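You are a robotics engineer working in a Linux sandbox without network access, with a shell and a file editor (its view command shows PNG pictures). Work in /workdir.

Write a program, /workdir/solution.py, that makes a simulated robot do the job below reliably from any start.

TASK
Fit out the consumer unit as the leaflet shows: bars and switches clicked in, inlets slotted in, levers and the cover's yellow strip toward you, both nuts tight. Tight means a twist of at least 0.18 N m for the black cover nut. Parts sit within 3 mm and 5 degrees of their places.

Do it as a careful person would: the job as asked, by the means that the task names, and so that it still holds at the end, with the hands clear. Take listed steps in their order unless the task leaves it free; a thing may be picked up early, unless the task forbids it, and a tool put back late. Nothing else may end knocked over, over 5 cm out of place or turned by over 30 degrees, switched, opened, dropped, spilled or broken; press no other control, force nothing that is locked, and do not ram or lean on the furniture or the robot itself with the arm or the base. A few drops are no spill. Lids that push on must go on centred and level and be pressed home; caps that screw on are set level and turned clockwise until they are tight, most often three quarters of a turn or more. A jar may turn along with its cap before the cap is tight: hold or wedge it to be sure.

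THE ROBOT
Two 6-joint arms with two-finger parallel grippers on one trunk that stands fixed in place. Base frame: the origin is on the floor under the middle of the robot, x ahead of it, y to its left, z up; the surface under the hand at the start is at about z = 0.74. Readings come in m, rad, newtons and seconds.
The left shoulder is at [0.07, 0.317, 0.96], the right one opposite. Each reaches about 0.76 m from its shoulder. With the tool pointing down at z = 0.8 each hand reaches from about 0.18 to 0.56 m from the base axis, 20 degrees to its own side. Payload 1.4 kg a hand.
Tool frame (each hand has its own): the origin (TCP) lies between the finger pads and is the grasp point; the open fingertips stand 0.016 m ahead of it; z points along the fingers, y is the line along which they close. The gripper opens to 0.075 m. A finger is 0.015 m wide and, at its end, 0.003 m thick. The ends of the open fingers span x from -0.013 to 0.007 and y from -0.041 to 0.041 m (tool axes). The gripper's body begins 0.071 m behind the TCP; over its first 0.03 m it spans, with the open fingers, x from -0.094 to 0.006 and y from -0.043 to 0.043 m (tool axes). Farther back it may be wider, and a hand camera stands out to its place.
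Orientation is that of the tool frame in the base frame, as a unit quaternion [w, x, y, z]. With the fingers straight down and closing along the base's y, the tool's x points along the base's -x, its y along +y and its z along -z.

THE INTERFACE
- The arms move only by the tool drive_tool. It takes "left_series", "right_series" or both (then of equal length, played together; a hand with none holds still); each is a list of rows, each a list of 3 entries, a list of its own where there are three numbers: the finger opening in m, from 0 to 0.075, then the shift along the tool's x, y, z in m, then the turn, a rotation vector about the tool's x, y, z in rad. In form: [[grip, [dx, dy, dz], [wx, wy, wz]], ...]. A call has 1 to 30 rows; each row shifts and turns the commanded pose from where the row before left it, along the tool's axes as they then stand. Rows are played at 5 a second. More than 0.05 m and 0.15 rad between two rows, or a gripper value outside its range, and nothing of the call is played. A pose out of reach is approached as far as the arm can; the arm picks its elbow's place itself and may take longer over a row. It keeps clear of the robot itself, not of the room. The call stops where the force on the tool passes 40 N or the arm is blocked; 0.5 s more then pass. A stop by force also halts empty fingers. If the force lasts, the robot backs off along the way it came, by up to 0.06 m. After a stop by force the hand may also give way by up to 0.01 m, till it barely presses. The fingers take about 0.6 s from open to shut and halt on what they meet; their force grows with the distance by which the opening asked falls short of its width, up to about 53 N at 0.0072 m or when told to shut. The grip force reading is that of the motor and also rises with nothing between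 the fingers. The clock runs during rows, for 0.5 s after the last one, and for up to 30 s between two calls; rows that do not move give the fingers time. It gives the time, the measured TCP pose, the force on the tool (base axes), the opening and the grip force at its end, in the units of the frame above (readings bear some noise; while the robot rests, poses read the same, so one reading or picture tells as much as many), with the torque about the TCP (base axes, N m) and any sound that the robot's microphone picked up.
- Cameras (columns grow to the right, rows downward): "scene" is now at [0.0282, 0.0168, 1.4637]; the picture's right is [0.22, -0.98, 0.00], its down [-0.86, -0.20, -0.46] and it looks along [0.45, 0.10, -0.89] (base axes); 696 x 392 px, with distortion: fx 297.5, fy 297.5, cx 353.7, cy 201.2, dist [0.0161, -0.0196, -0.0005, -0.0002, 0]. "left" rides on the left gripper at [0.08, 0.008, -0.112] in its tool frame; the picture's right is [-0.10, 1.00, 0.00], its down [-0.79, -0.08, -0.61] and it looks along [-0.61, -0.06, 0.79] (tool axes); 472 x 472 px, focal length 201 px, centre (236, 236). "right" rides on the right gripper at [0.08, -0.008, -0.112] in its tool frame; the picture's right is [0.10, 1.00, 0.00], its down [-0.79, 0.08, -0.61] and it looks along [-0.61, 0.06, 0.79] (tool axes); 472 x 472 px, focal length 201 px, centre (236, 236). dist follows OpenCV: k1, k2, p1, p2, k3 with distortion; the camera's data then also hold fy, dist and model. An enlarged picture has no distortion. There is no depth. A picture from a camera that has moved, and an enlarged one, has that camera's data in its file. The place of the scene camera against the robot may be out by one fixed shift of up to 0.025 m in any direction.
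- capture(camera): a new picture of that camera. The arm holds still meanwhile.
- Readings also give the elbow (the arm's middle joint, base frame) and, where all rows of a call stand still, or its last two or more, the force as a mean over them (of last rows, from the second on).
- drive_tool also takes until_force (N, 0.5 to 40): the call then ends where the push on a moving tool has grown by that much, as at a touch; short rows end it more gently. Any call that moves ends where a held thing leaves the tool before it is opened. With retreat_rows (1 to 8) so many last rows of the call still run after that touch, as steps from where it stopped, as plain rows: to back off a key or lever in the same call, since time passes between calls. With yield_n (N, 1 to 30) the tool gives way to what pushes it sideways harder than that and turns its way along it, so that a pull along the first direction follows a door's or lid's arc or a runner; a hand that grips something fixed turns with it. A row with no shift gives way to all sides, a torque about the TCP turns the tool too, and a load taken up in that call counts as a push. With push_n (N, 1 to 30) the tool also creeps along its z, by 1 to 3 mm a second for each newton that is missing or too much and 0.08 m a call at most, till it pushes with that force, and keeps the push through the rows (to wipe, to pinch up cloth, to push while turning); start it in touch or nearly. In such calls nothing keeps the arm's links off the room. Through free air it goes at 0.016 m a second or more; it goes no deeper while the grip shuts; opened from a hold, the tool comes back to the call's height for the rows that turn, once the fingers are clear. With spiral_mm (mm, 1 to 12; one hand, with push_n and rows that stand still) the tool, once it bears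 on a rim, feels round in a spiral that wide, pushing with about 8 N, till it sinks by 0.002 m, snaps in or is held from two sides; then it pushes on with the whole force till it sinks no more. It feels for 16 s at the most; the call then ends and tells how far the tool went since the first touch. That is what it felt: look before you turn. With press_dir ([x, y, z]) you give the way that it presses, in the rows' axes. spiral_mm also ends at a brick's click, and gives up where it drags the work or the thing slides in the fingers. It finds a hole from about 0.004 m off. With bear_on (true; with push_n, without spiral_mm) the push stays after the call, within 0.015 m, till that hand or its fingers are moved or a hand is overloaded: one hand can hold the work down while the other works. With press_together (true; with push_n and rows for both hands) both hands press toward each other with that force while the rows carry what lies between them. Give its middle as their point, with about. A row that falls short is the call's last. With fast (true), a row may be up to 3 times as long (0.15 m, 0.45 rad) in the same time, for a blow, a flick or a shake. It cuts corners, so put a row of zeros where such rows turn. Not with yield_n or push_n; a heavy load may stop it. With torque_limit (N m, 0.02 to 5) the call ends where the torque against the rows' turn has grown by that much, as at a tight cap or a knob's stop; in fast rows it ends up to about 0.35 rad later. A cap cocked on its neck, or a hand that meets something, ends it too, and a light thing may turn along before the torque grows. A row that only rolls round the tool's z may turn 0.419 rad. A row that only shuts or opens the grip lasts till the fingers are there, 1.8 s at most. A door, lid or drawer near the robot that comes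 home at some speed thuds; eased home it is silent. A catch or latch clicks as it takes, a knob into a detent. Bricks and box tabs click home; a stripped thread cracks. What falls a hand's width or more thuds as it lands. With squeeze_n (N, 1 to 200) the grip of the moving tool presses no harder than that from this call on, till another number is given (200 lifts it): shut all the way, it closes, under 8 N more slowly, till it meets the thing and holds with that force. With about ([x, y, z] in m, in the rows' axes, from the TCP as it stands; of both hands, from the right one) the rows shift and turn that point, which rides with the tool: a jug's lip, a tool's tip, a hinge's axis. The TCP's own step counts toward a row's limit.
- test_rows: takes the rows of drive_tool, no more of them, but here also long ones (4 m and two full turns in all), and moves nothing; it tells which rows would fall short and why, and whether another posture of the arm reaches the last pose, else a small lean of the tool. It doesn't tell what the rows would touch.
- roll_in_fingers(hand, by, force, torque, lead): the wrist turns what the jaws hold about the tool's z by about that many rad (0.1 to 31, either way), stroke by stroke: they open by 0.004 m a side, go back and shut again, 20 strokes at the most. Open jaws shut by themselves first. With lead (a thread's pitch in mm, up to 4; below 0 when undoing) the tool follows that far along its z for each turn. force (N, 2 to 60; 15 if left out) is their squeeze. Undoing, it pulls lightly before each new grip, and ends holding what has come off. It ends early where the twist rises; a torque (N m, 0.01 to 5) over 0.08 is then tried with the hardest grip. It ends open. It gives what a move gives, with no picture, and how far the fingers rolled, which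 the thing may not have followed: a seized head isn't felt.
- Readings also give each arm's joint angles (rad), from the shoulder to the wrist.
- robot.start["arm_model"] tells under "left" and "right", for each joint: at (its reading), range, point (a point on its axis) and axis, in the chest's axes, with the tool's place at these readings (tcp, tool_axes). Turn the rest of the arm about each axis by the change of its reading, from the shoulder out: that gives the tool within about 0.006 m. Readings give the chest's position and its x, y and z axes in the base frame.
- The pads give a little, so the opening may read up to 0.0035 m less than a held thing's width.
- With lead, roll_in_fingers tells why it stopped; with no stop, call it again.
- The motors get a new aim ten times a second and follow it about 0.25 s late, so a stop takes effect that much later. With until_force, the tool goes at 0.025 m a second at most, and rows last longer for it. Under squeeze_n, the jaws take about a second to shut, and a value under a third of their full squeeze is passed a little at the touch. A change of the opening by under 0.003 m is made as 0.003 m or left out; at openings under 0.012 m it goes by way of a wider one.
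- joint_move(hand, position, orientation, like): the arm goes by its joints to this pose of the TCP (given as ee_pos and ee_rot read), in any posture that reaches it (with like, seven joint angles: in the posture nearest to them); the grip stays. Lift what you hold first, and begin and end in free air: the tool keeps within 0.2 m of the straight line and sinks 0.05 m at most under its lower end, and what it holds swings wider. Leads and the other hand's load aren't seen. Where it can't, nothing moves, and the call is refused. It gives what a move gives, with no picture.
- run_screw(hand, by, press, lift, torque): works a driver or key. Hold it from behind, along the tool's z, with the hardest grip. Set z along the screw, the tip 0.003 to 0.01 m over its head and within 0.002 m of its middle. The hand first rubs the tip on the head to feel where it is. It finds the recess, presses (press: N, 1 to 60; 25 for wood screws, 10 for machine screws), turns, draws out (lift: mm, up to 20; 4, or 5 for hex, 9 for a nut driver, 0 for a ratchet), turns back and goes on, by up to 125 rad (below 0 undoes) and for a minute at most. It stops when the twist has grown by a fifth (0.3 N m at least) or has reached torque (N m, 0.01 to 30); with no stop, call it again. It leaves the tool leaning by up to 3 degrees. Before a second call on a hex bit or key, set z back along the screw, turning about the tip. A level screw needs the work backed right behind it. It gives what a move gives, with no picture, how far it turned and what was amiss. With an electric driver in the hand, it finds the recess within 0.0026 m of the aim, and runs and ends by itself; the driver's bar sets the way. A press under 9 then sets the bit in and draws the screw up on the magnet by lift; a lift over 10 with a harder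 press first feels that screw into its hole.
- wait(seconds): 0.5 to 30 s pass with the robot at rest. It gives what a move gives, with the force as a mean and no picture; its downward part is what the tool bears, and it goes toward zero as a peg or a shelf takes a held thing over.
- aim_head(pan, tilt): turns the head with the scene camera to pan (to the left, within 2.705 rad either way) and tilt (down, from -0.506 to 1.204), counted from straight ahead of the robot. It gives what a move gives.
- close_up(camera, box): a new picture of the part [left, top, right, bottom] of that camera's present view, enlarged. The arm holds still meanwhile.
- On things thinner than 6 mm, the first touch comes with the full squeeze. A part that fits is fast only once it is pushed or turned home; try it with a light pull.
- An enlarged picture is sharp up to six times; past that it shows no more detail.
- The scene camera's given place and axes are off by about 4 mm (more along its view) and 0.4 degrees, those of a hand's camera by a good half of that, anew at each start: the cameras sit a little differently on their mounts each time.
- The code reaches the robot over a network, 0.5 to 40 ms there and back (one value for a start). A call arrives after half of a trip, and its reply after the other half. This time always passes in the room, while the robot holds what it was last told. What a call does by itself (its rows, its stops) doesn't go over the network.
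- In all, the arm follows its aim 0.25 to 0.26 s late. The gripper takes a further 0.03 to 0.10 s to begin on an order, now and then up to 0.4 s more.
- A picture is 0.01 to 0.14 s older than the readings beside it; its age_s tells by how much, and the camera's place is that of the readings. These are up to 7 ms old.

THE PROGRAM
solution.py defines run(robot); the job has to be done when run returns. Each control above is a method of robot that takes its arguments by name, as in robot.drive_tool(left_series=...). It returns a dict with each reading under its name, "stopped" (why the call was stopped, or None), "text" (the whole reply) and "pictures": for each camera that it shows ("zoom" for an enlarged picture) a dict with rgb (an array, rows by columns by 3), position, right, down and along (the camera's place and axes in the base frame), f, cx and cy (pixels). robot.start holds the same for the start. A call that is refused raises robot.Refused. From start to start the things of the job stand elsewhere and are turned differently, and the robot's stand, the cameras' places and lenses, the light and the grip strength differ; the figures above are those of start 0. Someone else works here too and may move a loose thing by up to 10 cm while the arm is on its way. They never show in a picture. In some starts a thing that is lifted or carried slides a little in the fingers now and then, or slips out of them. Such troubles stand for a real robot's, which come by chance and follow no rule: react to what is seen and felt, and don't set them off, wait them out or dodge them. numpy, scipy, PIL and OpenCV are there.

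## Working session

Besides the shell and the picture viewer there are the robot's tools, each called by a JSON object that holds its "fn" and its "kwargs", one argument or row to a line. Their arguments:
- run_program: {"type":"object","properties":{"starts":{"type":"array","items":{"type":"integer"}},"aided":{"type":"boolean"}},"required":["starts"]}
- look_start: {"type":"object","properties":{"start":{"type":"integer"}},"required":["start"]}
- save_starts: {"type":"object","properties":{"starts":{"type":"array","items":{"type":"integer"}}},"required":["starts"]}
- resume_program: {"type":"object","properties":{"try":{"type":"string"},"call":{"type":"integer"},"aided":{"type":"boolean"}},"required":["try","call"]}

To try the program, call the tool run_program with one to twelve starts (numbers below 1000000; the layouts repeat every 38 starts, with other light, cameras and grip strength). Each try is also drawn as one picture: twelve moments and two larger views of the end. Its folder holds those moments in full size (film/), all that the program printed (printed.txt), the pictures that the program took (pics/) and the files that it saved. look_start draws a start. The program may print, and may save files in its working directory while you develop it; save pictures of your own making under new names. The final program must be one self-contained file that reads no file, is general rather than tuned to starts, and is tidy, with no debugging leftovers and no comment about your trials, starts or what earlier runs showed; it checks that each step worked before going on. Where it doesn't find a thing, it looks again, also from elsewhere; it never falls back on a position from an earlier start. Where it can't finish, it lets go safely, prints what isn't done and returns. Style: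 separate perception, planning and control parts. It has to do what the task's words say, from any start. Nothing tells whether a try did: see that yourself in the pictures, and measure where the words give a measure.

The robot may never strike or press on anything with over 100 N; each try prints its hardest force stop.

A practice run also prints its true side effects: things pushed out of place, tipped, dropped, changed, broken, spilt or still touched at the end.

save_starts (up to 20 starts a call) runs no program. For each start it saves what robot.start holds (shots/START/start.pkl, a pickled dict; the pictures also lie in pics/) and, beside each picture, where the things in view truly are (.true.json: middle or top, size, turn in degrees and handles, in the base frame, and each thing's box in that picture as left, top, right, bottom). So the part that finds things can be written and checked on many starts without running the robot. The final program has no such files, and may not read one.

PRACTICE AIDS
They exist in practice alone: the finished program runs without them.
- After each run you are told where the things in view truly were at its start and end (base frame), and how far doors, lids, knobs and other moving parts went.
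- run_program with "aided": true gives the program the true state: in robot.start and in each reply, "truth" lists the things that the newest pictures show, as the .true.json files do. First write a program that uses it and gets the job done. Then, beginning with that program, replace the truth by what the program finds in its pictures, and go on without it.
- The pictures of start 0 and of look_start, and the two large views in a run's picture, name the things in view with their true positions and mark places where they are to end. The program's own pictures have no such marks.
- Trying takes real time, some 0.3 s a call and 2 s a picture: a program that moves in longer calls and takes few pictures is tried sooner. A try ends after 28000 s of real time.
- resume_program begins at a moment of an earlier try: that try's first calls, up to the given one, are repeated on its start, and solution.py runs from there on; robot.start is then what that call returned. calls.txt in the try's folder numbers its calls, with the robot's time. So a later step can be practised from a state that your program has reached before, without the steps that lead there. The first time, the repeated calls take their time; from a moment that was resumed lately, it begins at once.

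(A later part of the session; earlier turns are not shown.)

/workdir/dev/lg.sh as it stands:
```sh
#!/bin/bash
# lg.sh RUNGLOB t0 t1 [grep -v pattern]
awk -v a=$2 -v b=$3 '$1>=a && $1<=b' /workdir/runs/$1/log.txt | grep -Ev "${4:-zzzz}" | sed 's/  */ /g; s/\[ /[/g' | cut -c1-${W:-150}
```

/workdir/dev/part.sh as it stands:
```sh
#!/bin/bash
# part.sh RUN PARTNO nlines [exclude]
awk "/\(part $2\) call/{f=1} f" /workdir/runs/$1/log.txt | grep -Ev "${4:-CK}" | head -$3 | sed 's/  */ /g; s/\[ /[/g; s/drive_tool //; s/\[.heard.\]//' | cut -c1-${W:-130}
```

{"fn": "run_program", "kwargs": {
  "starts": [24,28,32,37,53,56,57,83]
}}

```text
start 24: the program ran to its end; ended at 1004 s after 675 calls; force stops 0; side effects: none; picture: runs/034_start24/film.png
truly, at the start (base frame, m): cable inlet middle [0.632, 0.019, 0.758], turned -40.0 degrees; cable inlet middle [0.286, -0.079, 0.758], turned -41.0 degrees; cable inlet middle [0.354, -0.183, 0.758], turned -36.0 degrees; cable inlet middle [0.249, -0.23, 0.758], turned -153.0 degrees; white front cover middle [0.413, -0.481, 0.763], turned -141.0 degrees; red main switch middle [0.369, 0.398, 0.758], turned -11.0 degrees; blue earth leakage switch middle [0.749, 0.302, 0.758], turned -28.0 degrees; narrow circuit breaker middle [0.614, 0.11, 0.776], turned -113.0 degrees; narrow circuit breaker middle [0.351, 0.303, 0.776], turned -86.0 degrees; narrow circuit breaker middle [0.529, 0.333, 0.776], turned -87.0 degrees; blue earth leakage switch middle [0.622, 0.238, 0.758], turned 155.0 degrees; narrow circuit breaker middle [0.45, 0.259, 0.776], turned -86.0 degrees; narrow circuit breaker middle [0.44, 0.204, 0.776], turned -80.0 degrees; narrow circuit breaker middle [0.409, 0.153, 0.776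], turned -102.0 degrees; green earth bar middle [0.635, 0.464, 0.746], turned 42.0 degrees; blue neutral bar middle [0.326, 0.015, 0.746], turned -69.0 degrees
truly, at the end (base frame, m): cable inlet middle [0.556, -0.159, 0.762], turned 83.0 degrees; cable inlet middle [0.575, 0.008, 0.762], turned 83.0 degrees; cable inlet middle [0.569, -0.047, 0.762], turned 83.0 degrees; cable inlet middle [0.562, -0.103, 0.762], turned 83.0 degrees; white front cover middle [0.413, -0.481, 0.763], turned -141.0 degrees; red main switch middle [0.496, 0.024, 0.783], turned -96.0 degrees; blue earth leakage switch middle [0.687, 0.298, 0.758], turned -28.0 degrees; narrow circuit breaker middle [0.614, 0.11, 0.776], turned -113.0 degrees; narrow circuit breaker middle [0.487, -0.057, 0.783], turned -96.0 degrees; narrow circuit breaker middle [0.529, 0.333, 0.776], turned -87.0 degrees; blue earth leakage switch middle [0.492, -0.012, 0.783], turned -97.0 degrees; narrow circuit breaker middle [0.45, 0.259, 0.776], turned -86.0 degrees; narrow circuit breaker middle [0.485, -0.075, 0.783], turned -96.0 degrees; narrow circuit breaker middle [0.489, -0.039, 0.783], turned -97.0 degrees; green earth bar middle [0.429, 0.021, 0.756], turned -96.0 degrees; blue neutral bar middle [0.42, -0.059, 0.756], turned 83.0 degrees

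start 28: the program ran to its end; ended at 1843 s after 1091 calls; force stops 0; side effects: none; picture: runs/034_start28/film.png
truly, at the start (base frame, m): cable inlet middle [0.661, 0.18, 0.758], turned 12.0 degrees; cable inlet middle [0.37, 0.087, 0.758], turned 17.0 degrees; cable inlet middle [0.39, -0.184, 0.758], turned 36.0 degrees; cable inlet middle [0.322, -0.255, 0.758], turned -11.0 degrees; white front cover middle [0.485, -0.463, 0.763], turned 178.0 degrees; red main switch middle [0.357, 0.263, 0.758], turned -124.0 degrees; blue earth leakage switch middle [0.745, 0.262, 0.758], turned -141.0 degrees; narrow circuit breaker middle [0.731, 0.059, 0.776], turned -111.0 degrees; narrow circuit breaker middle [0.495, 0.316, 0.776], turned -81.0 degrees; narrow circuit breaker middle [0.543, 0.273, 0.776], turned -95.0 degrees; blue earth leakage switch middle [0.521, 0.453, 0.758], turned -106.0 degrees; narrow circuit breaker middle [0.528, 0.23, 0.776], turned -98.0 degrees; narrow circuit breaker middle [0.532, 0.182, 0.776], turned -103.0 degrees; narrow circuit breaker middle [0.464, 0.117, 0.776], turned -120.0 degrees; green earth bar middle [0.655, 0.336, 0.746], turned -104.0 degrees; blue neutral bar middle [0.422, 0.413, 0.746], turned 162.0 degrees
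truly, at the end (base frame, m): cable inlet middle [0.624, -0.015, 0.762], turned 90.0 degrees; white front cover middle [0.544, -0.098, 0.785], turned -90.0 degrees; red main switch middle [0.543, -0.008, 0.783], turned -90.0 degrees; blue earth leakage switch middle [0.543, -0.135, 0.783], turned -90.0 degrees; narrow circuit breaker middle [0.543, -0.199, 0.783], turned -90.0 degrees; narrow circuit breaker middle [0.543, -0.09, 0.783], turned -90.0 degrees; narrow circuit breaker middle [0.543, -0.181, 0.783], turned -91.0 degrees; blue earth leakage switch middle [0.543, -0.044, 0.783], turned -90.0 degrees; narrow circuit breaker middle [0.543, -0.108, 0.783], turned -91.0 degrees; narrow circuit breaker middle [0.543, -0.163, 0.783], turned -90.0 degrees; narrow circuit breaker middle [0.543, -0.072, 0.783], turned -90.0 degrees; blue neutral bar middle [0.477, -0.099, 0.756], turned 90.0 degrees; black cover nut middle [0.543, 0.039, 0.809], turned -110.0 degrees; black cover nut middle [0.543, -0.237, 0.809], turned 128.0 degrees

start 32: the program ran to its end; ended at 1801 s after 1010 calls; force stops 0; side effects: none; picture: runs/034_start32/film.png
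truly, at the start (base frame, m): cable inlet middle [0.323, -0.15, 0.758], turned -96.0 degrees; cable inlet middle [0.263, -0.255, 0.758], turned 7.0 degrees; cable inlet middle [0.276, -0.199, 0.758], turned 31.0 degrees; cable inlet middle [0.349, 0.064, 0.758], turned 110.0 degrees; white front cover middle [0.371, -0.509, 0.763], turned 142.0 degrees; red main switch middle [0.773, 0.204, 0.758], turned -161.0 degrees; blue earth leakage switch middle [0.641, 0.222, 0.776], turned -98.0 degrees; narrow circuit breaker middle [0.655, 0.025, 0.776], turned -118.0 degrees; narrow circuit breaker middle [0.43, 0.249, 0.776], turned -115.0 degrees; narrow circuit breaker middle [0.643, 0.282, 0.776], turned -86.0 degrees; blue earth leakage switch middle [0.663, 0.118, 0.776], turned -102.0 degrees; narrow circuit breaker middle [0.535, 0.226, 0.776], turned -90.0 degrees; narrow circuit breaker middle [0.542, 0.161, 0.776], turned -125.0 degrees; narrow circuit breaker middle [0.555, 0.099, 0.776], turned -96.0 degrees; green earth bar middle [0.358, 0.162, 0.746], turned -77.0 degrees; blue neutral bar middle [0.457, 0.169, 0.746], turned -69.0 degrees
truly, at the end (base frame, m): cable inlet middle [0.577, -0.102, 0.762], turned -103.0 degrees; cable inlet middle [0.564, -0.156, 0.762], turned -104.0 degrees; cable inlet middle [0.551, -0.211, 0.762], turned -103.0 degrees; cable inlet middle [0.591, -0.047, 0.762], turned 76.0 degrees; white front cover middle [0.494, -0.111, 0.785], turned -104.0 degrees; red main switch middle [0.514, -0.022, 0.783], turned -104.0 degrees; blue earth leakage switch middle [0.506, -0.058, 0.783], turned -103.0 degrees; narrow circuit breaker middle [0.47, -0.208, 0.783], turned -104.0 degrees; narrow circuit breaker middle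 [0.499, -0.084, 0.783], turned -104.0 degrees; narrow circuit breaker middle [0.474, -0.19, 0.783], turned -104.0 degrees; blue earth leakage switch middle [0.485, -0.146, 0.783], turned -103.0 degrees; narrow circuit breaker middle [0.495, -0.102, 0.783], turned -104.0 degrees; narrow circuit breaker middle [0.491, -0.119, 0.783], turned -103.0 degrees; narrow circuit breaker middle [0.478, -0.173, 0.783], turned -104.0 degrees; blue neutral bar middle [0.429, -0.095, 0.756], turned -104.0 degrees; blue neutral bar middle [0.41, -0.173, 0.756], turned -104.0 degrees

start 37: the program ran to its end; ended at 635 s after 380 calls; force stops 0; side effects: cu bar1 on the floor; picture: runs/034_start37/film.png
truly, at the start (base frame, m): cable inlet middle [0.667, 0.215, 0.758], turned -132.0 degrees; cable inlet middle [0.4, -0.105, 0.758], turned 64.0 degrees; cable inlet middle [0.327, -0.136, 0.758], turned -112.0 degrees; cable inlet middle [0.352, -0.184, 0.758], turned 7.0 degrees; white front cover middle [0.568, -0.415, 0.763], turned -151.0 degrees; red main switch middle [0.457, 0.433, 0.758], turned 168.0 degrees; blue earth leakage switch middle [0.406, 0.267, 0.758], turned 20.0 degrees; narrow circuit breaker middle [0.61, 0.101, 0.776], turned -79.0 degrees; narrow circuit breaker middle [0.473, 0.346, 0.776], turned -98.0 degrees; narrow circuit breaker middle [0.481, 0.278, 0.776], turned -86.0 degrees; blue earth leakage switch middle [0.778, 0.282, 0.758], turned 165.0 degrees; narrow circuit breaker middle [0.574, 0.231, 0.776], turned -111.0 degrees; narrow circuit breaker middle [0.443, 0.165, 0.776], turned -73.0 degrees; narrow circuit breaker middle [0.488, 0.107, 0.776], turned -64.0 degrees; green earth bar middle [0.373,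 -0.012, 0.746], turned 72.0 degrees; blue neutral bar middle [0.349, 0.376, 0.746], turned 171.0 degrees
truly, at the end (base frame, m): cable inlet middle [0.667, 0.215, 0.758], turned -132.0 degrees; cable inlet middle [0.4, -0.105, 0.758], turned 64.0 degrees; cable inlet middle [0.327, -0.136, 0.758], turned -112.0 degrees; cable inlet middle [0.352, -0.184, 0.758], turned 7.0 degrees; white front cover middle [0.568, -0.415, 0.763], turned -151.0 degrees; red main switch middle [0.457, 0.433, 0.758], turned 168.0 degrees; blue earth leakage switch middle [0.406, 0.267, 0.758], turned 20.0 degrees; narrow circuit breaker middle [0.61, 0.101, 0.776], turned -79.0 degrees; narrow circuit breaker middle [0.473, 0.346, 0.776], turned -98.0 degrees; narrow circuit breaker middle [0.481, 0.278, 0.776], turned -86.0 degrees; blue earth leakage switch middle [0.778, 0.282, 0.758], turned 165.0 degrees; narrow circuit breaker middle [0.574, 0.231, 0.776], turned -111.0 degrees; narrow circuit breaker middle [0.443, 0.165, 0.776], turned -73.0 degrees; narrow circuit breaker middle [0.488, 0.107, 0.776], turned -64.0 degrees; green earth bar middle [0.478, -0.016, 0.756], turned -85.0 degrees; blue neutral bar middle [0.356, 0.163, 0.006], turned 108.0 degrees

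start 53: the program ran to its end; ended at 476 s after 340 calls; force stops 0; side effects: none; picture: runs/034_start53/film.png
truly, at the start (base frame, m): cable inlet middle [0.389, -0.179, 0.758], turned -171.0 degrees; cable inlet middle [0.359, -0.003, 0.758], turned -116.0 degrees; cable inlet middle [0.309, -0.057, 0.758], turned -110.0 degrees; cable inlet middle [0.393, -0.072, 0.758], turned 171.0 degrees; white front cover middle [0.521, -0.362, 0.763], turned 170.0 degrees; red main switch middle [0.747, 0.353, 0.758], turned 3.0 degrees; blue earth leakage switch middle [0.494, 0.462, 0.758], turned -127.0 degrees; narrow circuit breaker middle [0.713, 0.135, 0.776], turned -82.0 degrees; narrow circuit breaker middle [0.498, 0.378, 0.776], turned -90.0 degrees; narrow circuit breaker middle [0.485, 0.333, 0.776], turned -78.0 degrees; blue earth leakage switch middle [0.382, 0.325, 0.758], turned 174.0 degrees; narrow circuit breaker middle [0.499, 0.277, 0.776], turned -78.0 degrees; narrow circuit breaker middle [0.624, 0.204, 0.776], turned -103.0 degrees; narrow circuit breaker middle [0.407, 0.153, 0.776], turned -92.0 degrees; green earth bar middle [0.388, 0.073, 0.746], turned -101.0 degrees; blue neutral bar middle [0.605, 0.304, 0.746], turned 131.0 degrees
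truly, at the end (base frame, m): cable inlet middle [0.62, -0.013, 0.762], turned 89.0 degrees; cable inlet middle [0.619, -0.069, 0.762], turned -90.0 degrees; cable inlet middle [0.619, -0.126, 0.762], turned 89.0 degrees; cable inlet middle [0.621, 0.042, 0.762], turned -91.0 degrees; white front cover middle [0.521, -0.362, 0.763], turned 170.0 degrees; red main switch middle [0.747, 0.353, 0.758], turned 3.0 degrees; blue earth leakage switch middle [0.494, 0.462, 0.758], turned -127.0 degrees; narrow circuit breaker middle [0.713, 0.135, 0.776], turned -82.0 degrees; narrow circuit breaker middle [0.498, 0.378, 0.776], turned -90.0 degrees; narrow circuit breaker middle [0.485, 0.333, 0.776], turned -78.0 degrees; blue earth leakage switch middle [0.382, 0.325, 0.758], turned 174.0 degrees; narrow circuit breaker middle [0.499, 0.277, 0.776], turned -78.0 degrees; narrow circuit breaker middle [0.624, 0.204, 0.776], turned -103.0 degrees; narrow circuit breaker middle [0.407, 0.153, 0.776], turned -92.0 degrees; green earth bar middle [0.474, 0.04, 0.756], turned 90.0 degrees; blue neutral bar middle [0.473, -0.12, 0.756], turned 89.0 degrees

start 56: the program ran to its end; ended at 384 s after 276 calls; force stops 0; side effects: none; picture: runs/034_start56/film.png
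truly, at the start (base frame, m): cable inlet middle [0.422, -0.098, 0.758], turned -75.0 degrees; cable inlet middle [0.494, -0.19, 0.758], turned -118.0 degrees; cable inlet middle [0.386, -0.041, 0.758], turned 137.0 degrees; white front cover middle [0.618, -0.418, 0.763], turned 29.0 degrees; red main switch middle [0.48, 0.425, 0.758], turned 102.0 degrees; blue earth leakage switch middle [0.635, 0.4, 0.758], turned 84.0 degrees; narrow circuit breaker middle [0.695, 0.145, 0.776], turned -92.0 degrees; narrow circuit breaker middle [0.52, 0.352, 0.776], turned -93.0 degrees; narrow circuit breaker middle [0.546, 0.309, 0.776], turned -75.0 degrees; blue earth leakage switch middle [0.706, 0.251, 0.758], turned -158.0 degrees; narrow circuit breaker middle [0.489, 0.245, 0.776], turned -103.0 degrees; narrow circuit breaker middle [0.386, 0.132, 0.776], turned -73.0 degrees; narrow circuit breaker middle [0.545, 0.167, 0.776], turned -72.0 degrees; green earth bar middle [0.413, 0.044, 0.746], turned 159.0 degrees; blue neutral bar middle [0.404, 0.27, 0.746], turned 96.0 degrees; blue neutral bar middle [0.329, 0.244, 0.746], turned -114.0 degrees
truly, at the end (base frame, m): cable inlet middle [0.422, -0.098, 0.758], turned -75.0 degrees; cable inlet middle [0.513, -0.247, 0.758], turned -18.0 degrees; cable inlet middle [0.494, -0.19, 0.758], turned -118.0 degrees; cable inlet middle [0.386, -0.041, 0.758], turned 137.0 degrees; white front cover middle [0.618, -0.418, 0.763], turned 29.0 degrees; red main switch middle [0.48, 0.425, 0.758], turned 102.0 degrees; blue earth leakage switch middle [0.635, 0.4, 0.758], turned 84.0 degrees; narrow circuit breaker middle [0.695, 0.145, 0.776], turned -92.0 degrees; narrow circuit breaker middle [0.52, 0.352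, 0.776], turned -93.0 degrees; narrow circuit breaker middle [0.546, 0.309, 0.776], turned -75.0 degrees; blue earth leakage switch middle [0.706, 0.251, 0.758], turned -158.0 degrees; narrow circuit breaker middle [0.489, 0.245, 0.776], turned -103.0 degrees; narrow circuit breaker middle [0.386, 0.132, 0.776], turned -73.0 degrees; narrow circuit breaker middle [0.545, 0.167, 0.776], turned -72.0 degrees; green earth bar middle [0.517, 0.005, 0.756], turned 99.0 degrees; blue neutral bar middle [0.544, -0.153, 0.756], turned -80.0 degrees

start 57: the program ran to its end; ended at 244 s after 150 calls; force stops 0; side effects: none; picture: runs/034_start57/film.png
truly, at the start (base frame, m): cable inlet middle [0.29, -0.318, 0.758], turned 41.0 degrees; cable inlet middle [0.343, -0.206, 0.758], turned 99.0 degrees; cable inlet middle [0.352, -0.292, 0.758], turned 39.0 degrees; cable inlet middle [0.464, -0.321, 0.758], turned 157.0 degrees; white front cover middle [0.529, -0.477, 0.763], turned -12.0 degrees; red main switch middle [0.348, 0.159, 0.758], turned -28.0 degrees; blue earth leakage switch middle [0.59, 0.259, 0.776], turned -85.0 degrees; narrow circuit breaker middle [0.661, 0.005, 0.776], turned -58.0 degrees; narrow circuit breaker middle [0.423, 0.317, 0.776], turned -83.0 degrees; narrow circuit breaker middle [0.475, 0.234, 0.776], turned -87.0 degrees; blue earth leakage switch middle [0.639, 0.168, 0.758], turned -84.0 degrees; narrow circuit breaker middle [0.469, 0.197, 0.776], turned -93.0 degrees; narrow circuit breaker middle [0.515, 0.131, 0.776], turned -76.0 degrees; narrow circuit breaker middle [0.524, 0.078, 0.776], turned -82.0 degrees; green earth bar middle [0.322, 0.304, 0.746], turned -133.0 degrees; blue neutral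 bar middle [0.378, 0.407, 0.746], turned 150.0 degrees
truly, at the end (base frame, m): cable inlet middle [0.29, -0.318, 0.758], turned 41.0 degrees; cable inlet middle [0.343, -0.206, 0.758], turned 99.0 degrees; cable inlet middle [0.352, -0.292, 0.758], turned 39.0 degrees; cable inlet middle [0.464, -0.321, 0.758], turned 157.0 degrees; white front cover middle [0.529, -0.477, 0.763], turned -12.0 degrees; red main switch middle [0.348, 0.159, 0.758], turned -28.0 degrees; blue earth leakage switch middle [0.59, 0.259, 0.776], turned -85.0 degrees; narrow circuit breaker middle [0.661, 0.005, 0.776], turned -58.0 degrees; narrow circuit breaker middle [0.423, 0.317, 0.776], turned -83.0 degrees; narrow circuit breaker middle [0.475, 0.234, 0.776], turned -87.0 degrees; blue earth leakage switch middle [0.639, 0.168, 0.758], turned -84.0 degrees; narrow circuit breaker middle [0.469, 0.197, 0.776], turned -93.0 degrees; narrow circuit breaker middle [0.515, 0.131, 0.776], turned -76.0 degrees; narrow circuit breaker middle [0.524, 0.078, 0.776], turned -82.0 degrees; green earth bar middle [0.312, 0.041, 0.752], turned 20.0 degrees; blue neutral bar middle [0.378, 0.407, 0.746], turned 150.0 degrees

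start 83: the program ran to its end; ended at 952 s after 658 calls; force stops 0; side effects: none; picture: runs/034_start83/film.png
truly, at the start (base frame, m): cable inlet middle [0.37, 0.173, 0.758], turned -17.0 degrees; cable inlet middle [0.387, -0.015, 0.758], turned 37.0 degrees; cable inlet middle [0.447, -0.209, 0.758], turned 34.0 degrees; cable inlet middle [0.357, -0.144, 0.758], turned -119.0 degrees; white front cover middle [0.612, -0.332, 0.763], turned 18.0 degrees; red main switch middle [0.486, 0.4, 0.758], turned 176.0 degrees; blue earth leakage switch middle [0.631, 0.362, 0.758], turned -13.0 degrees; narrow circuit breaker middle [0.58, 0.25, 0.776], turned -72.0 degrees; narrow circuit breaker middle [0.392, 0.404, 0.776], turned -83.0 degrees; narrow circuit breaker middle [0.295, 0.352, 0.776], turned -96.0 degrees; blue earth leakage switch middle [0.365, 0.089, 0.758], turned 174.0 degrees; narrow circuit breaker middle [0.4, 0.299, 0.776], turned -67.0 degrees; narrow circuit breaker middle [0.401, 0.235, 0.776], turned -87.0 degrees; narrow circuit breaker middle [0.462, 0.192, 0.776], turned -79.0 degrees; green earth bar middle [0.282, 0.255, 0.752], turned -76.0 degrees; blue neutral bar middle [0.316, 0.281, 0.746], turned -60.0 degrees
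truly, at the end (base frame, m): cable inlet middle [0.632, -0.061, 0.762], turned -76.0 degrees; cable inlet middle [0.592, 0.103, 0.762], turned 104.0 degrees; cable inlet middle [0.619, -0.007, 0.762], turned 104.0 degrees; cable inlet middle [0.606, 0.048, 0.762], turned -76.0 degrees; white front cover middle [0.612, -0.332, 0.763], turned 18.0 degrees; red main switch middle [0.513, 0.09, 0.783], turned -76.0 degrees; blue earth leakage switch middle [0.542, -0.034, 0.784], turned -76.0 degrees; narrow circuit breaker middle [0.58, 0.25, 0.776], turned -72.0 degrees; narrow circuit breaker middle [0.392, 0.404, 0.776], turned -83.0 degrees; narrow circuit breaker middle [0.295, 0.352, 0.776], turned -96.0 degrees; blue earth leakage switch middle [0.521, 0.055, 0.783], turned -77.0 degrees; narrow circuit breaker middle [0.528, 0.028, 0.783], turned -76.0 degrees; narrow circuit breaker middle [0.536, -0.007, 0.783], turned -76.0 degrees; narrow circuit breaker middle [0.532, 0.011, 0.783], turned -76.0 degrees; green earth bar middle [0.451, 0.064, 0.756], turned -76.0 degrees; blue neutral bar middle [0.489, -0.092, 0.756], turned -76.0 degrees
```

```bash
cd /workdir/dev && python3 sm.py 034; grep -h twist ../runs/034_start{28,32}/log.txt | awk '{printf "%s%s:%s ", substr($3,1,1),$4,$6}'
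```

```text
034_start24 1:llL. 2:llR. 3:l[329@169 neutral bar is not where it should be]rR. 4:L. 5:R. 6:R. 7:lR. 8:lL. 9:lR. 10:R. 11:lR. 12:lR. 13:l[1037@585 fingers did not close on leakage switch]l[1063@614 fingers did not get round leakage switch]l[1096@637 fingers did not close on leakage switch]l[1125@664 fingers did not close on leakage switch] <<KeyError: 'too many troubles'>> T 1125
034_start28 1:lR. 2:rR. 3:llR. 4:R.. 5:R. 6:R. 7:lR. 8:R. 9:lR. 10:R[697@387 right arm fell short: stopped in row 5 (right hand): held thing left tool; ]R. 11:lR. 12:l[859@489 left arm fell short: stopped in row 6 (left hand): held thing left tool; co]lR. 13:llR. 14:R. 15:lR. 16:lllllR. 17:R[1310@771 right arm fell short: stopped in row 6 (right hand): held thing left tool; ]R. 18:L..S''''''''''''''''''!!!! 19:R..S'''''''''''''!!!! T 2099
034_start32 1:lR. 2:rR. 3:lR. 4:R. 5:R. 6:R. 7:R. 8:l[506@264 fingers did not get round main switch]lR. 9:lR. 10:lR. 11:lR. 12:lR. 13:lR. 14:lR. 15:lR. 16:lR. 17:R. 18:L.S''''''''''''''''!!!! 19:lR.S''''''''''!!!! T 2063
034_start37 1:rrR. 2:l[223@105 neutral bar is not where it should be]r[263@141 right arm fell short: stopped in row 22 (right hand): held thing left tool;]{ 154 heard: thud, thud ['heard}llR.[427@230 no neutral bar is within reach][500@230 no neutral bar is within reach][576@230 no neutral bar is within reach][642@230 no neutral bar is within reach] <<KeyError: 'too many troubles'>> T 642
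034_start53 1:lL. 2:lL. 3:llR. 4:L. 5:R. 6:R. 7:rR.[523@279 no main switch is within reach][540@279 no main switch is within reach][551@279 no main switch is within reach][563@279 no main switch is within reach] <<KeyError: 'too many troubles'>> T 563
034_start56 1:rrR. 2:llR. 3:llR.[398@211 no inlet is within reach][415@211 no inlet is within reach][426@211 no inlet is within reach][437@211 no inlet is within reach] <<KeyError: 'too many troubles'>> T 437
034_start57 1:lR[136@62 a earth bar is no longer where it was][207@62 no earth bar is within reach]R[226@123 a earth bar is no longer where it was]R[248@144 a earth bar is no longer where it was] <<KeyError: 'too many troubles'>> T 248
034_start83 1:L. 2:llR. 3:lR. 4:L. 5:L......[474@206 inlet does not go into its place]L. 6:R. 7:R. 8:lL. 9:rL. 10:L.. 11:L. 12:L.. 13:lr[1019@562 leakage switch is not where it should be]R.{ 630 stopped in row 2 (right h}[1105@585 right arm fell short: stopped in row 2 (right hand): arm was blocked (hand ][1120@585 no leakage switch is within reach][1127@585 no leakage switch is within reach] <<KeyError: 'too many troubles'>> T 1127
F8:4.83 F8:4.58 F8:4.40 F8:4.14 F8:3.86 F8:3.59 F8:3.37 F8:3.08 F8:2.89 F8:2.68 F8:2.39 F8:2.13 F8:1.87 F8:1.57 F8:1.30 F8:1.04 F8:0.57 F8:0.31 T0:0.05 T0:-0.06 T0:-0.08 T1:-0.12 F11:4.73 F11:4.48 F11:4.10 F11:3.63 F11:3.35 F11:3.03 F11:2.54 F11:2.33 F11:1.98 F11:1.49 F11:1.24 F11:0.85 F11:0.59 T2:0.33 T0:-0.02 T0:-0.12 T0:-0.14 F9:4.91 F9:4.70 F9:4.44 F9:4.20 F9:3.88 F9:3.65 F9:3.33 F9:3.00 F9:2.70 F9:2.44 F9:2.08 F9:1.81 F9:1.49 F9:1.16 F9:0.88 F9:0.59 T0:0.29 T0:0.26 T0:0.28 T0:0.29 F14:5.07 F14:4.73 F14:4.29 F14:3.82 F14:3.47 F14:2.99 F14:2.47 F14:2.09 F14:1.61 F14:1.16 T5:0.64 T0:0.53 T1:0.47 T0:0.43 
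```

```bash
cd /workdir/dev && ./lg.sh 034_start57 120 250 'CK|look|found \[\]'; echo; ./part.sh 034_start24 13 40 'CK|look|found \[\]'; echo; W=300 ./lg.sh 034_start83 1000 1121 'CK|look|found \[\]'; echo;  W=200 ./lg.sh 034_start37 200 330 'CK|look|found \[\]'
```

```text
 121 rests (0.77,170)
 121 earth bar (part 1) call 62 earth bar [293.7 44.7 753.0] right 1.22 final tilt 0 13.00 skew 0 lean 0
 136 wood earth bar 0.70 451.30
 136 TROUBLE a earth bar is no longer where it was
 207 TROUBLE no earth bar is within reach
 219 found [('earth bar', array([294.1, 44.9, 753.0]), array([0.0, 0.0, 1.0]), (0.87, np.float64(0.53)))] #35
 219 earth bar (part 1) call 123 earth bar [294.1 44.9 753.0] right 1.21 final tilt 0 13.00 skew 0 lean 0
 226 wood earth bar 0.73 451.30
 226 TROUBLE a earth bar is no longer where it was
 239 found [('earth bar', array([294.2, 44.9, 753.0]), array([0.0, 0.0, 1.0]), (0.87, np.float64(0.52)))] #37
 240 earth bar (part 1) call 144 earth bar [294.2 44.9 753.0] right 1.22 final tilt 0 13.00 skew 0 lean 0
 248 wood earth bar 0.74 451.30
 248 TROUBLE a earth bar is no longer where it was
 248 Traceback (most recent call last):
 248 mem 602 cpu 19.00

1016 leakage switch (part 13) call 585 leakage switch [738.4 317.0 757.9] left 7.72 tilt 55 44.00 skew -33 lean 0
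1032 at [-1.5 2.3 2.6 -0.0 0.2 -0.3]
1034 opening 47.70
1037 TROUBLE the fingers did not close on the leakage switch
1049 review leakage switch 0.04 99
1051 found [('leakage switch', array([709.2, 316.7, 757.9]), array([1.0, 0.0, 0.0]), (0.93, np.float64(0.97)))] #156
1052 leakage switch (part 13) call 614 leakage switch [709.2 316.7 757.9] left 5.47 tilt 55 44.00 skew -11 lean 0
1063 at [-4.9 -0.2 -6.5 -0.1 -0.2 0.2]
1063 TROUBLE the fingers did not get round the leakage switch
1078 leakage switch (part 13) call 637 leakage switch [708.7 316.1 757.9] left 6.06 tilt 55 44.00 skew -11 lean 0
1089 at [4.5 1.0 1.7 0.0 0.1 0.5]
1092 opening 46.20
1096 TROUBLE the fingers did not close on the leakage switch
1109 review leakage switch 0.09 99
1110 found [('leakage switch', array([675.7, 313.1, 757.9]), array([1.0, 0.0, 0.0]), (0.94, np.float64(0.98)))] #162
1111 leakage switch (part 13) call 664 leakage switch [675.7 313.1 757.9] left 4.65 tilt 55 44.00 skew -11 lean 0
1121 at [3.4 2.0 0.6 -0.4 0.2 0.3]
1124 opening 46.50
1125 TROUBLE the fingers did not close on the leakage switch
1125 Traceback (most recent call last):
 File "solution.py", line 2326, in persist
 if result := action(subject):
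 ~~~~~~^^^^^^^^^
 File "solution.py", line 2312, in advance
 if self.pick(body, move):
 ~~~~~~~~~^^^^^^^^^^^^
 File "solution.py", line 2041, in pick
 raise Trouble("the fingers did not close on the %s" % body.kind)
<run_path>.Trouble: the fingers did not close on the leakage switch

During handling of the above exception, another exception occurred:

Traceback (most recent call last):
 File "solution.py", line 2396, in run
 job.do(job.steps[k])
 ~~~~~~^^^^^^^^^^^^^^
 File "solution.py", line 2334, in do
 part = self.persist(self.advance, step)
 File "solution.py", line 2329, in persist
 say("TROUBLE", trouble); count_trouble(subject)

1002 down [0.4 1.7 -0.5 -0.0 -0.2 -0.5] w 1.67
1005 rests (0.89,78)
1005 leakage switch (part 13) call 562 leakage switch [338.8 91.1 757.9] right 3.49 tilt 50 44.20 skew 0 lean 0
1019 TROUBLE the leakage switch is not where it should be
1033 found [('leakage switch', array([338.8, 90.7, 757.9]), array([1.0, 0.0, 0.0]), (0.9, np.float64(0.93)))] #152
1033 leakage switch (part 13) call 585 leakage switch [338.8 90.7 757.9] right 2.88 final tilt 55 44.20 skew 0 lean 2
1044 at [0.1 -0.3 0.5 -0.5 -0.2 -0.4]
1049 hold [0.7 0.0 -0.3 -0.2 0.3 0.1] 44.20 w 2.08
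1066 hover [-0.2 1.3 4.3 0.3 -0.0 -0.1]
1068 hover [-0.2 -0.9 -0.3 -0.1 0.0 0.3]
1071 seen [-1.1 -0.3 -0.3 0.0 0.7 0.4] bend 0.40
1075 sits 0.92 0.87
1081 poke right tilt 28
1090 pressed 35 [5.7 2.3 34.2] False
1097 poke right tilt 32
1105 !! 630 drive_tool stopped in row 2 (right hand): the arm was blocked (hand on something outside); the commanded pose is now the measured one []
1105 TROUBLE the right arm fell short: stopped in row 2 (right hand): the arm was blocked (hand on something outside); the commanded pose is now the measured one
1120 TROUBLE no leakage switch is within reach

 202 at [-0.7 -0.2 -0.6 -0.1 0.1 -0.1]
 207 refit 0.17 0.92 False [2.1 1.5 0.5 1.0 -10.7 -1.4]
 207 hold [1.4 -0.9 -0.7 -5.0 1.0 9.6] 60.20 w 0.54
 219 down [-0.4 0.8 2.3 0.1 0.0 -0.1] w 0.52
 222 rests (0.10,172)
 223 TROUBLE the neutral bar is not where it should be
 239 found [('neutral bar', array([344.9, -32.6, 746.5]), array([0.0, 1.0, 0.0]), (0.88, np.float64(0.82)))] #35
 240 neutral bar (part 2) call 141 neutral bar [344.9 -32.6 746.5] right 3.13 tilt 50 60.00 skew 0 lean 0
 252 at [-0.5 0.3 0.7 0.0 -0.1 -0.2]
 257 hold [-0.6 0.1 -0.8 -0.1 -1.1 0.3] 59.00 w 0.50
 263 !! 153 drive_tool stopped in row 22 (right hand): the held thing left the tool; the commanded pose is now the measured one []
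 263 TROUBLE the right arm fell short: stopped in row 22 (right hand): the held thing left the tool; the commanded pose is now the measured one
 264 !! 154 drive_tool heard: thud, thud ['heard']
 330 neutral bar (part 2) call 195 neutral bar [305.6 219.9 746.5] left 3.77 tilt 0 60.00 skew 0 lean 0
```

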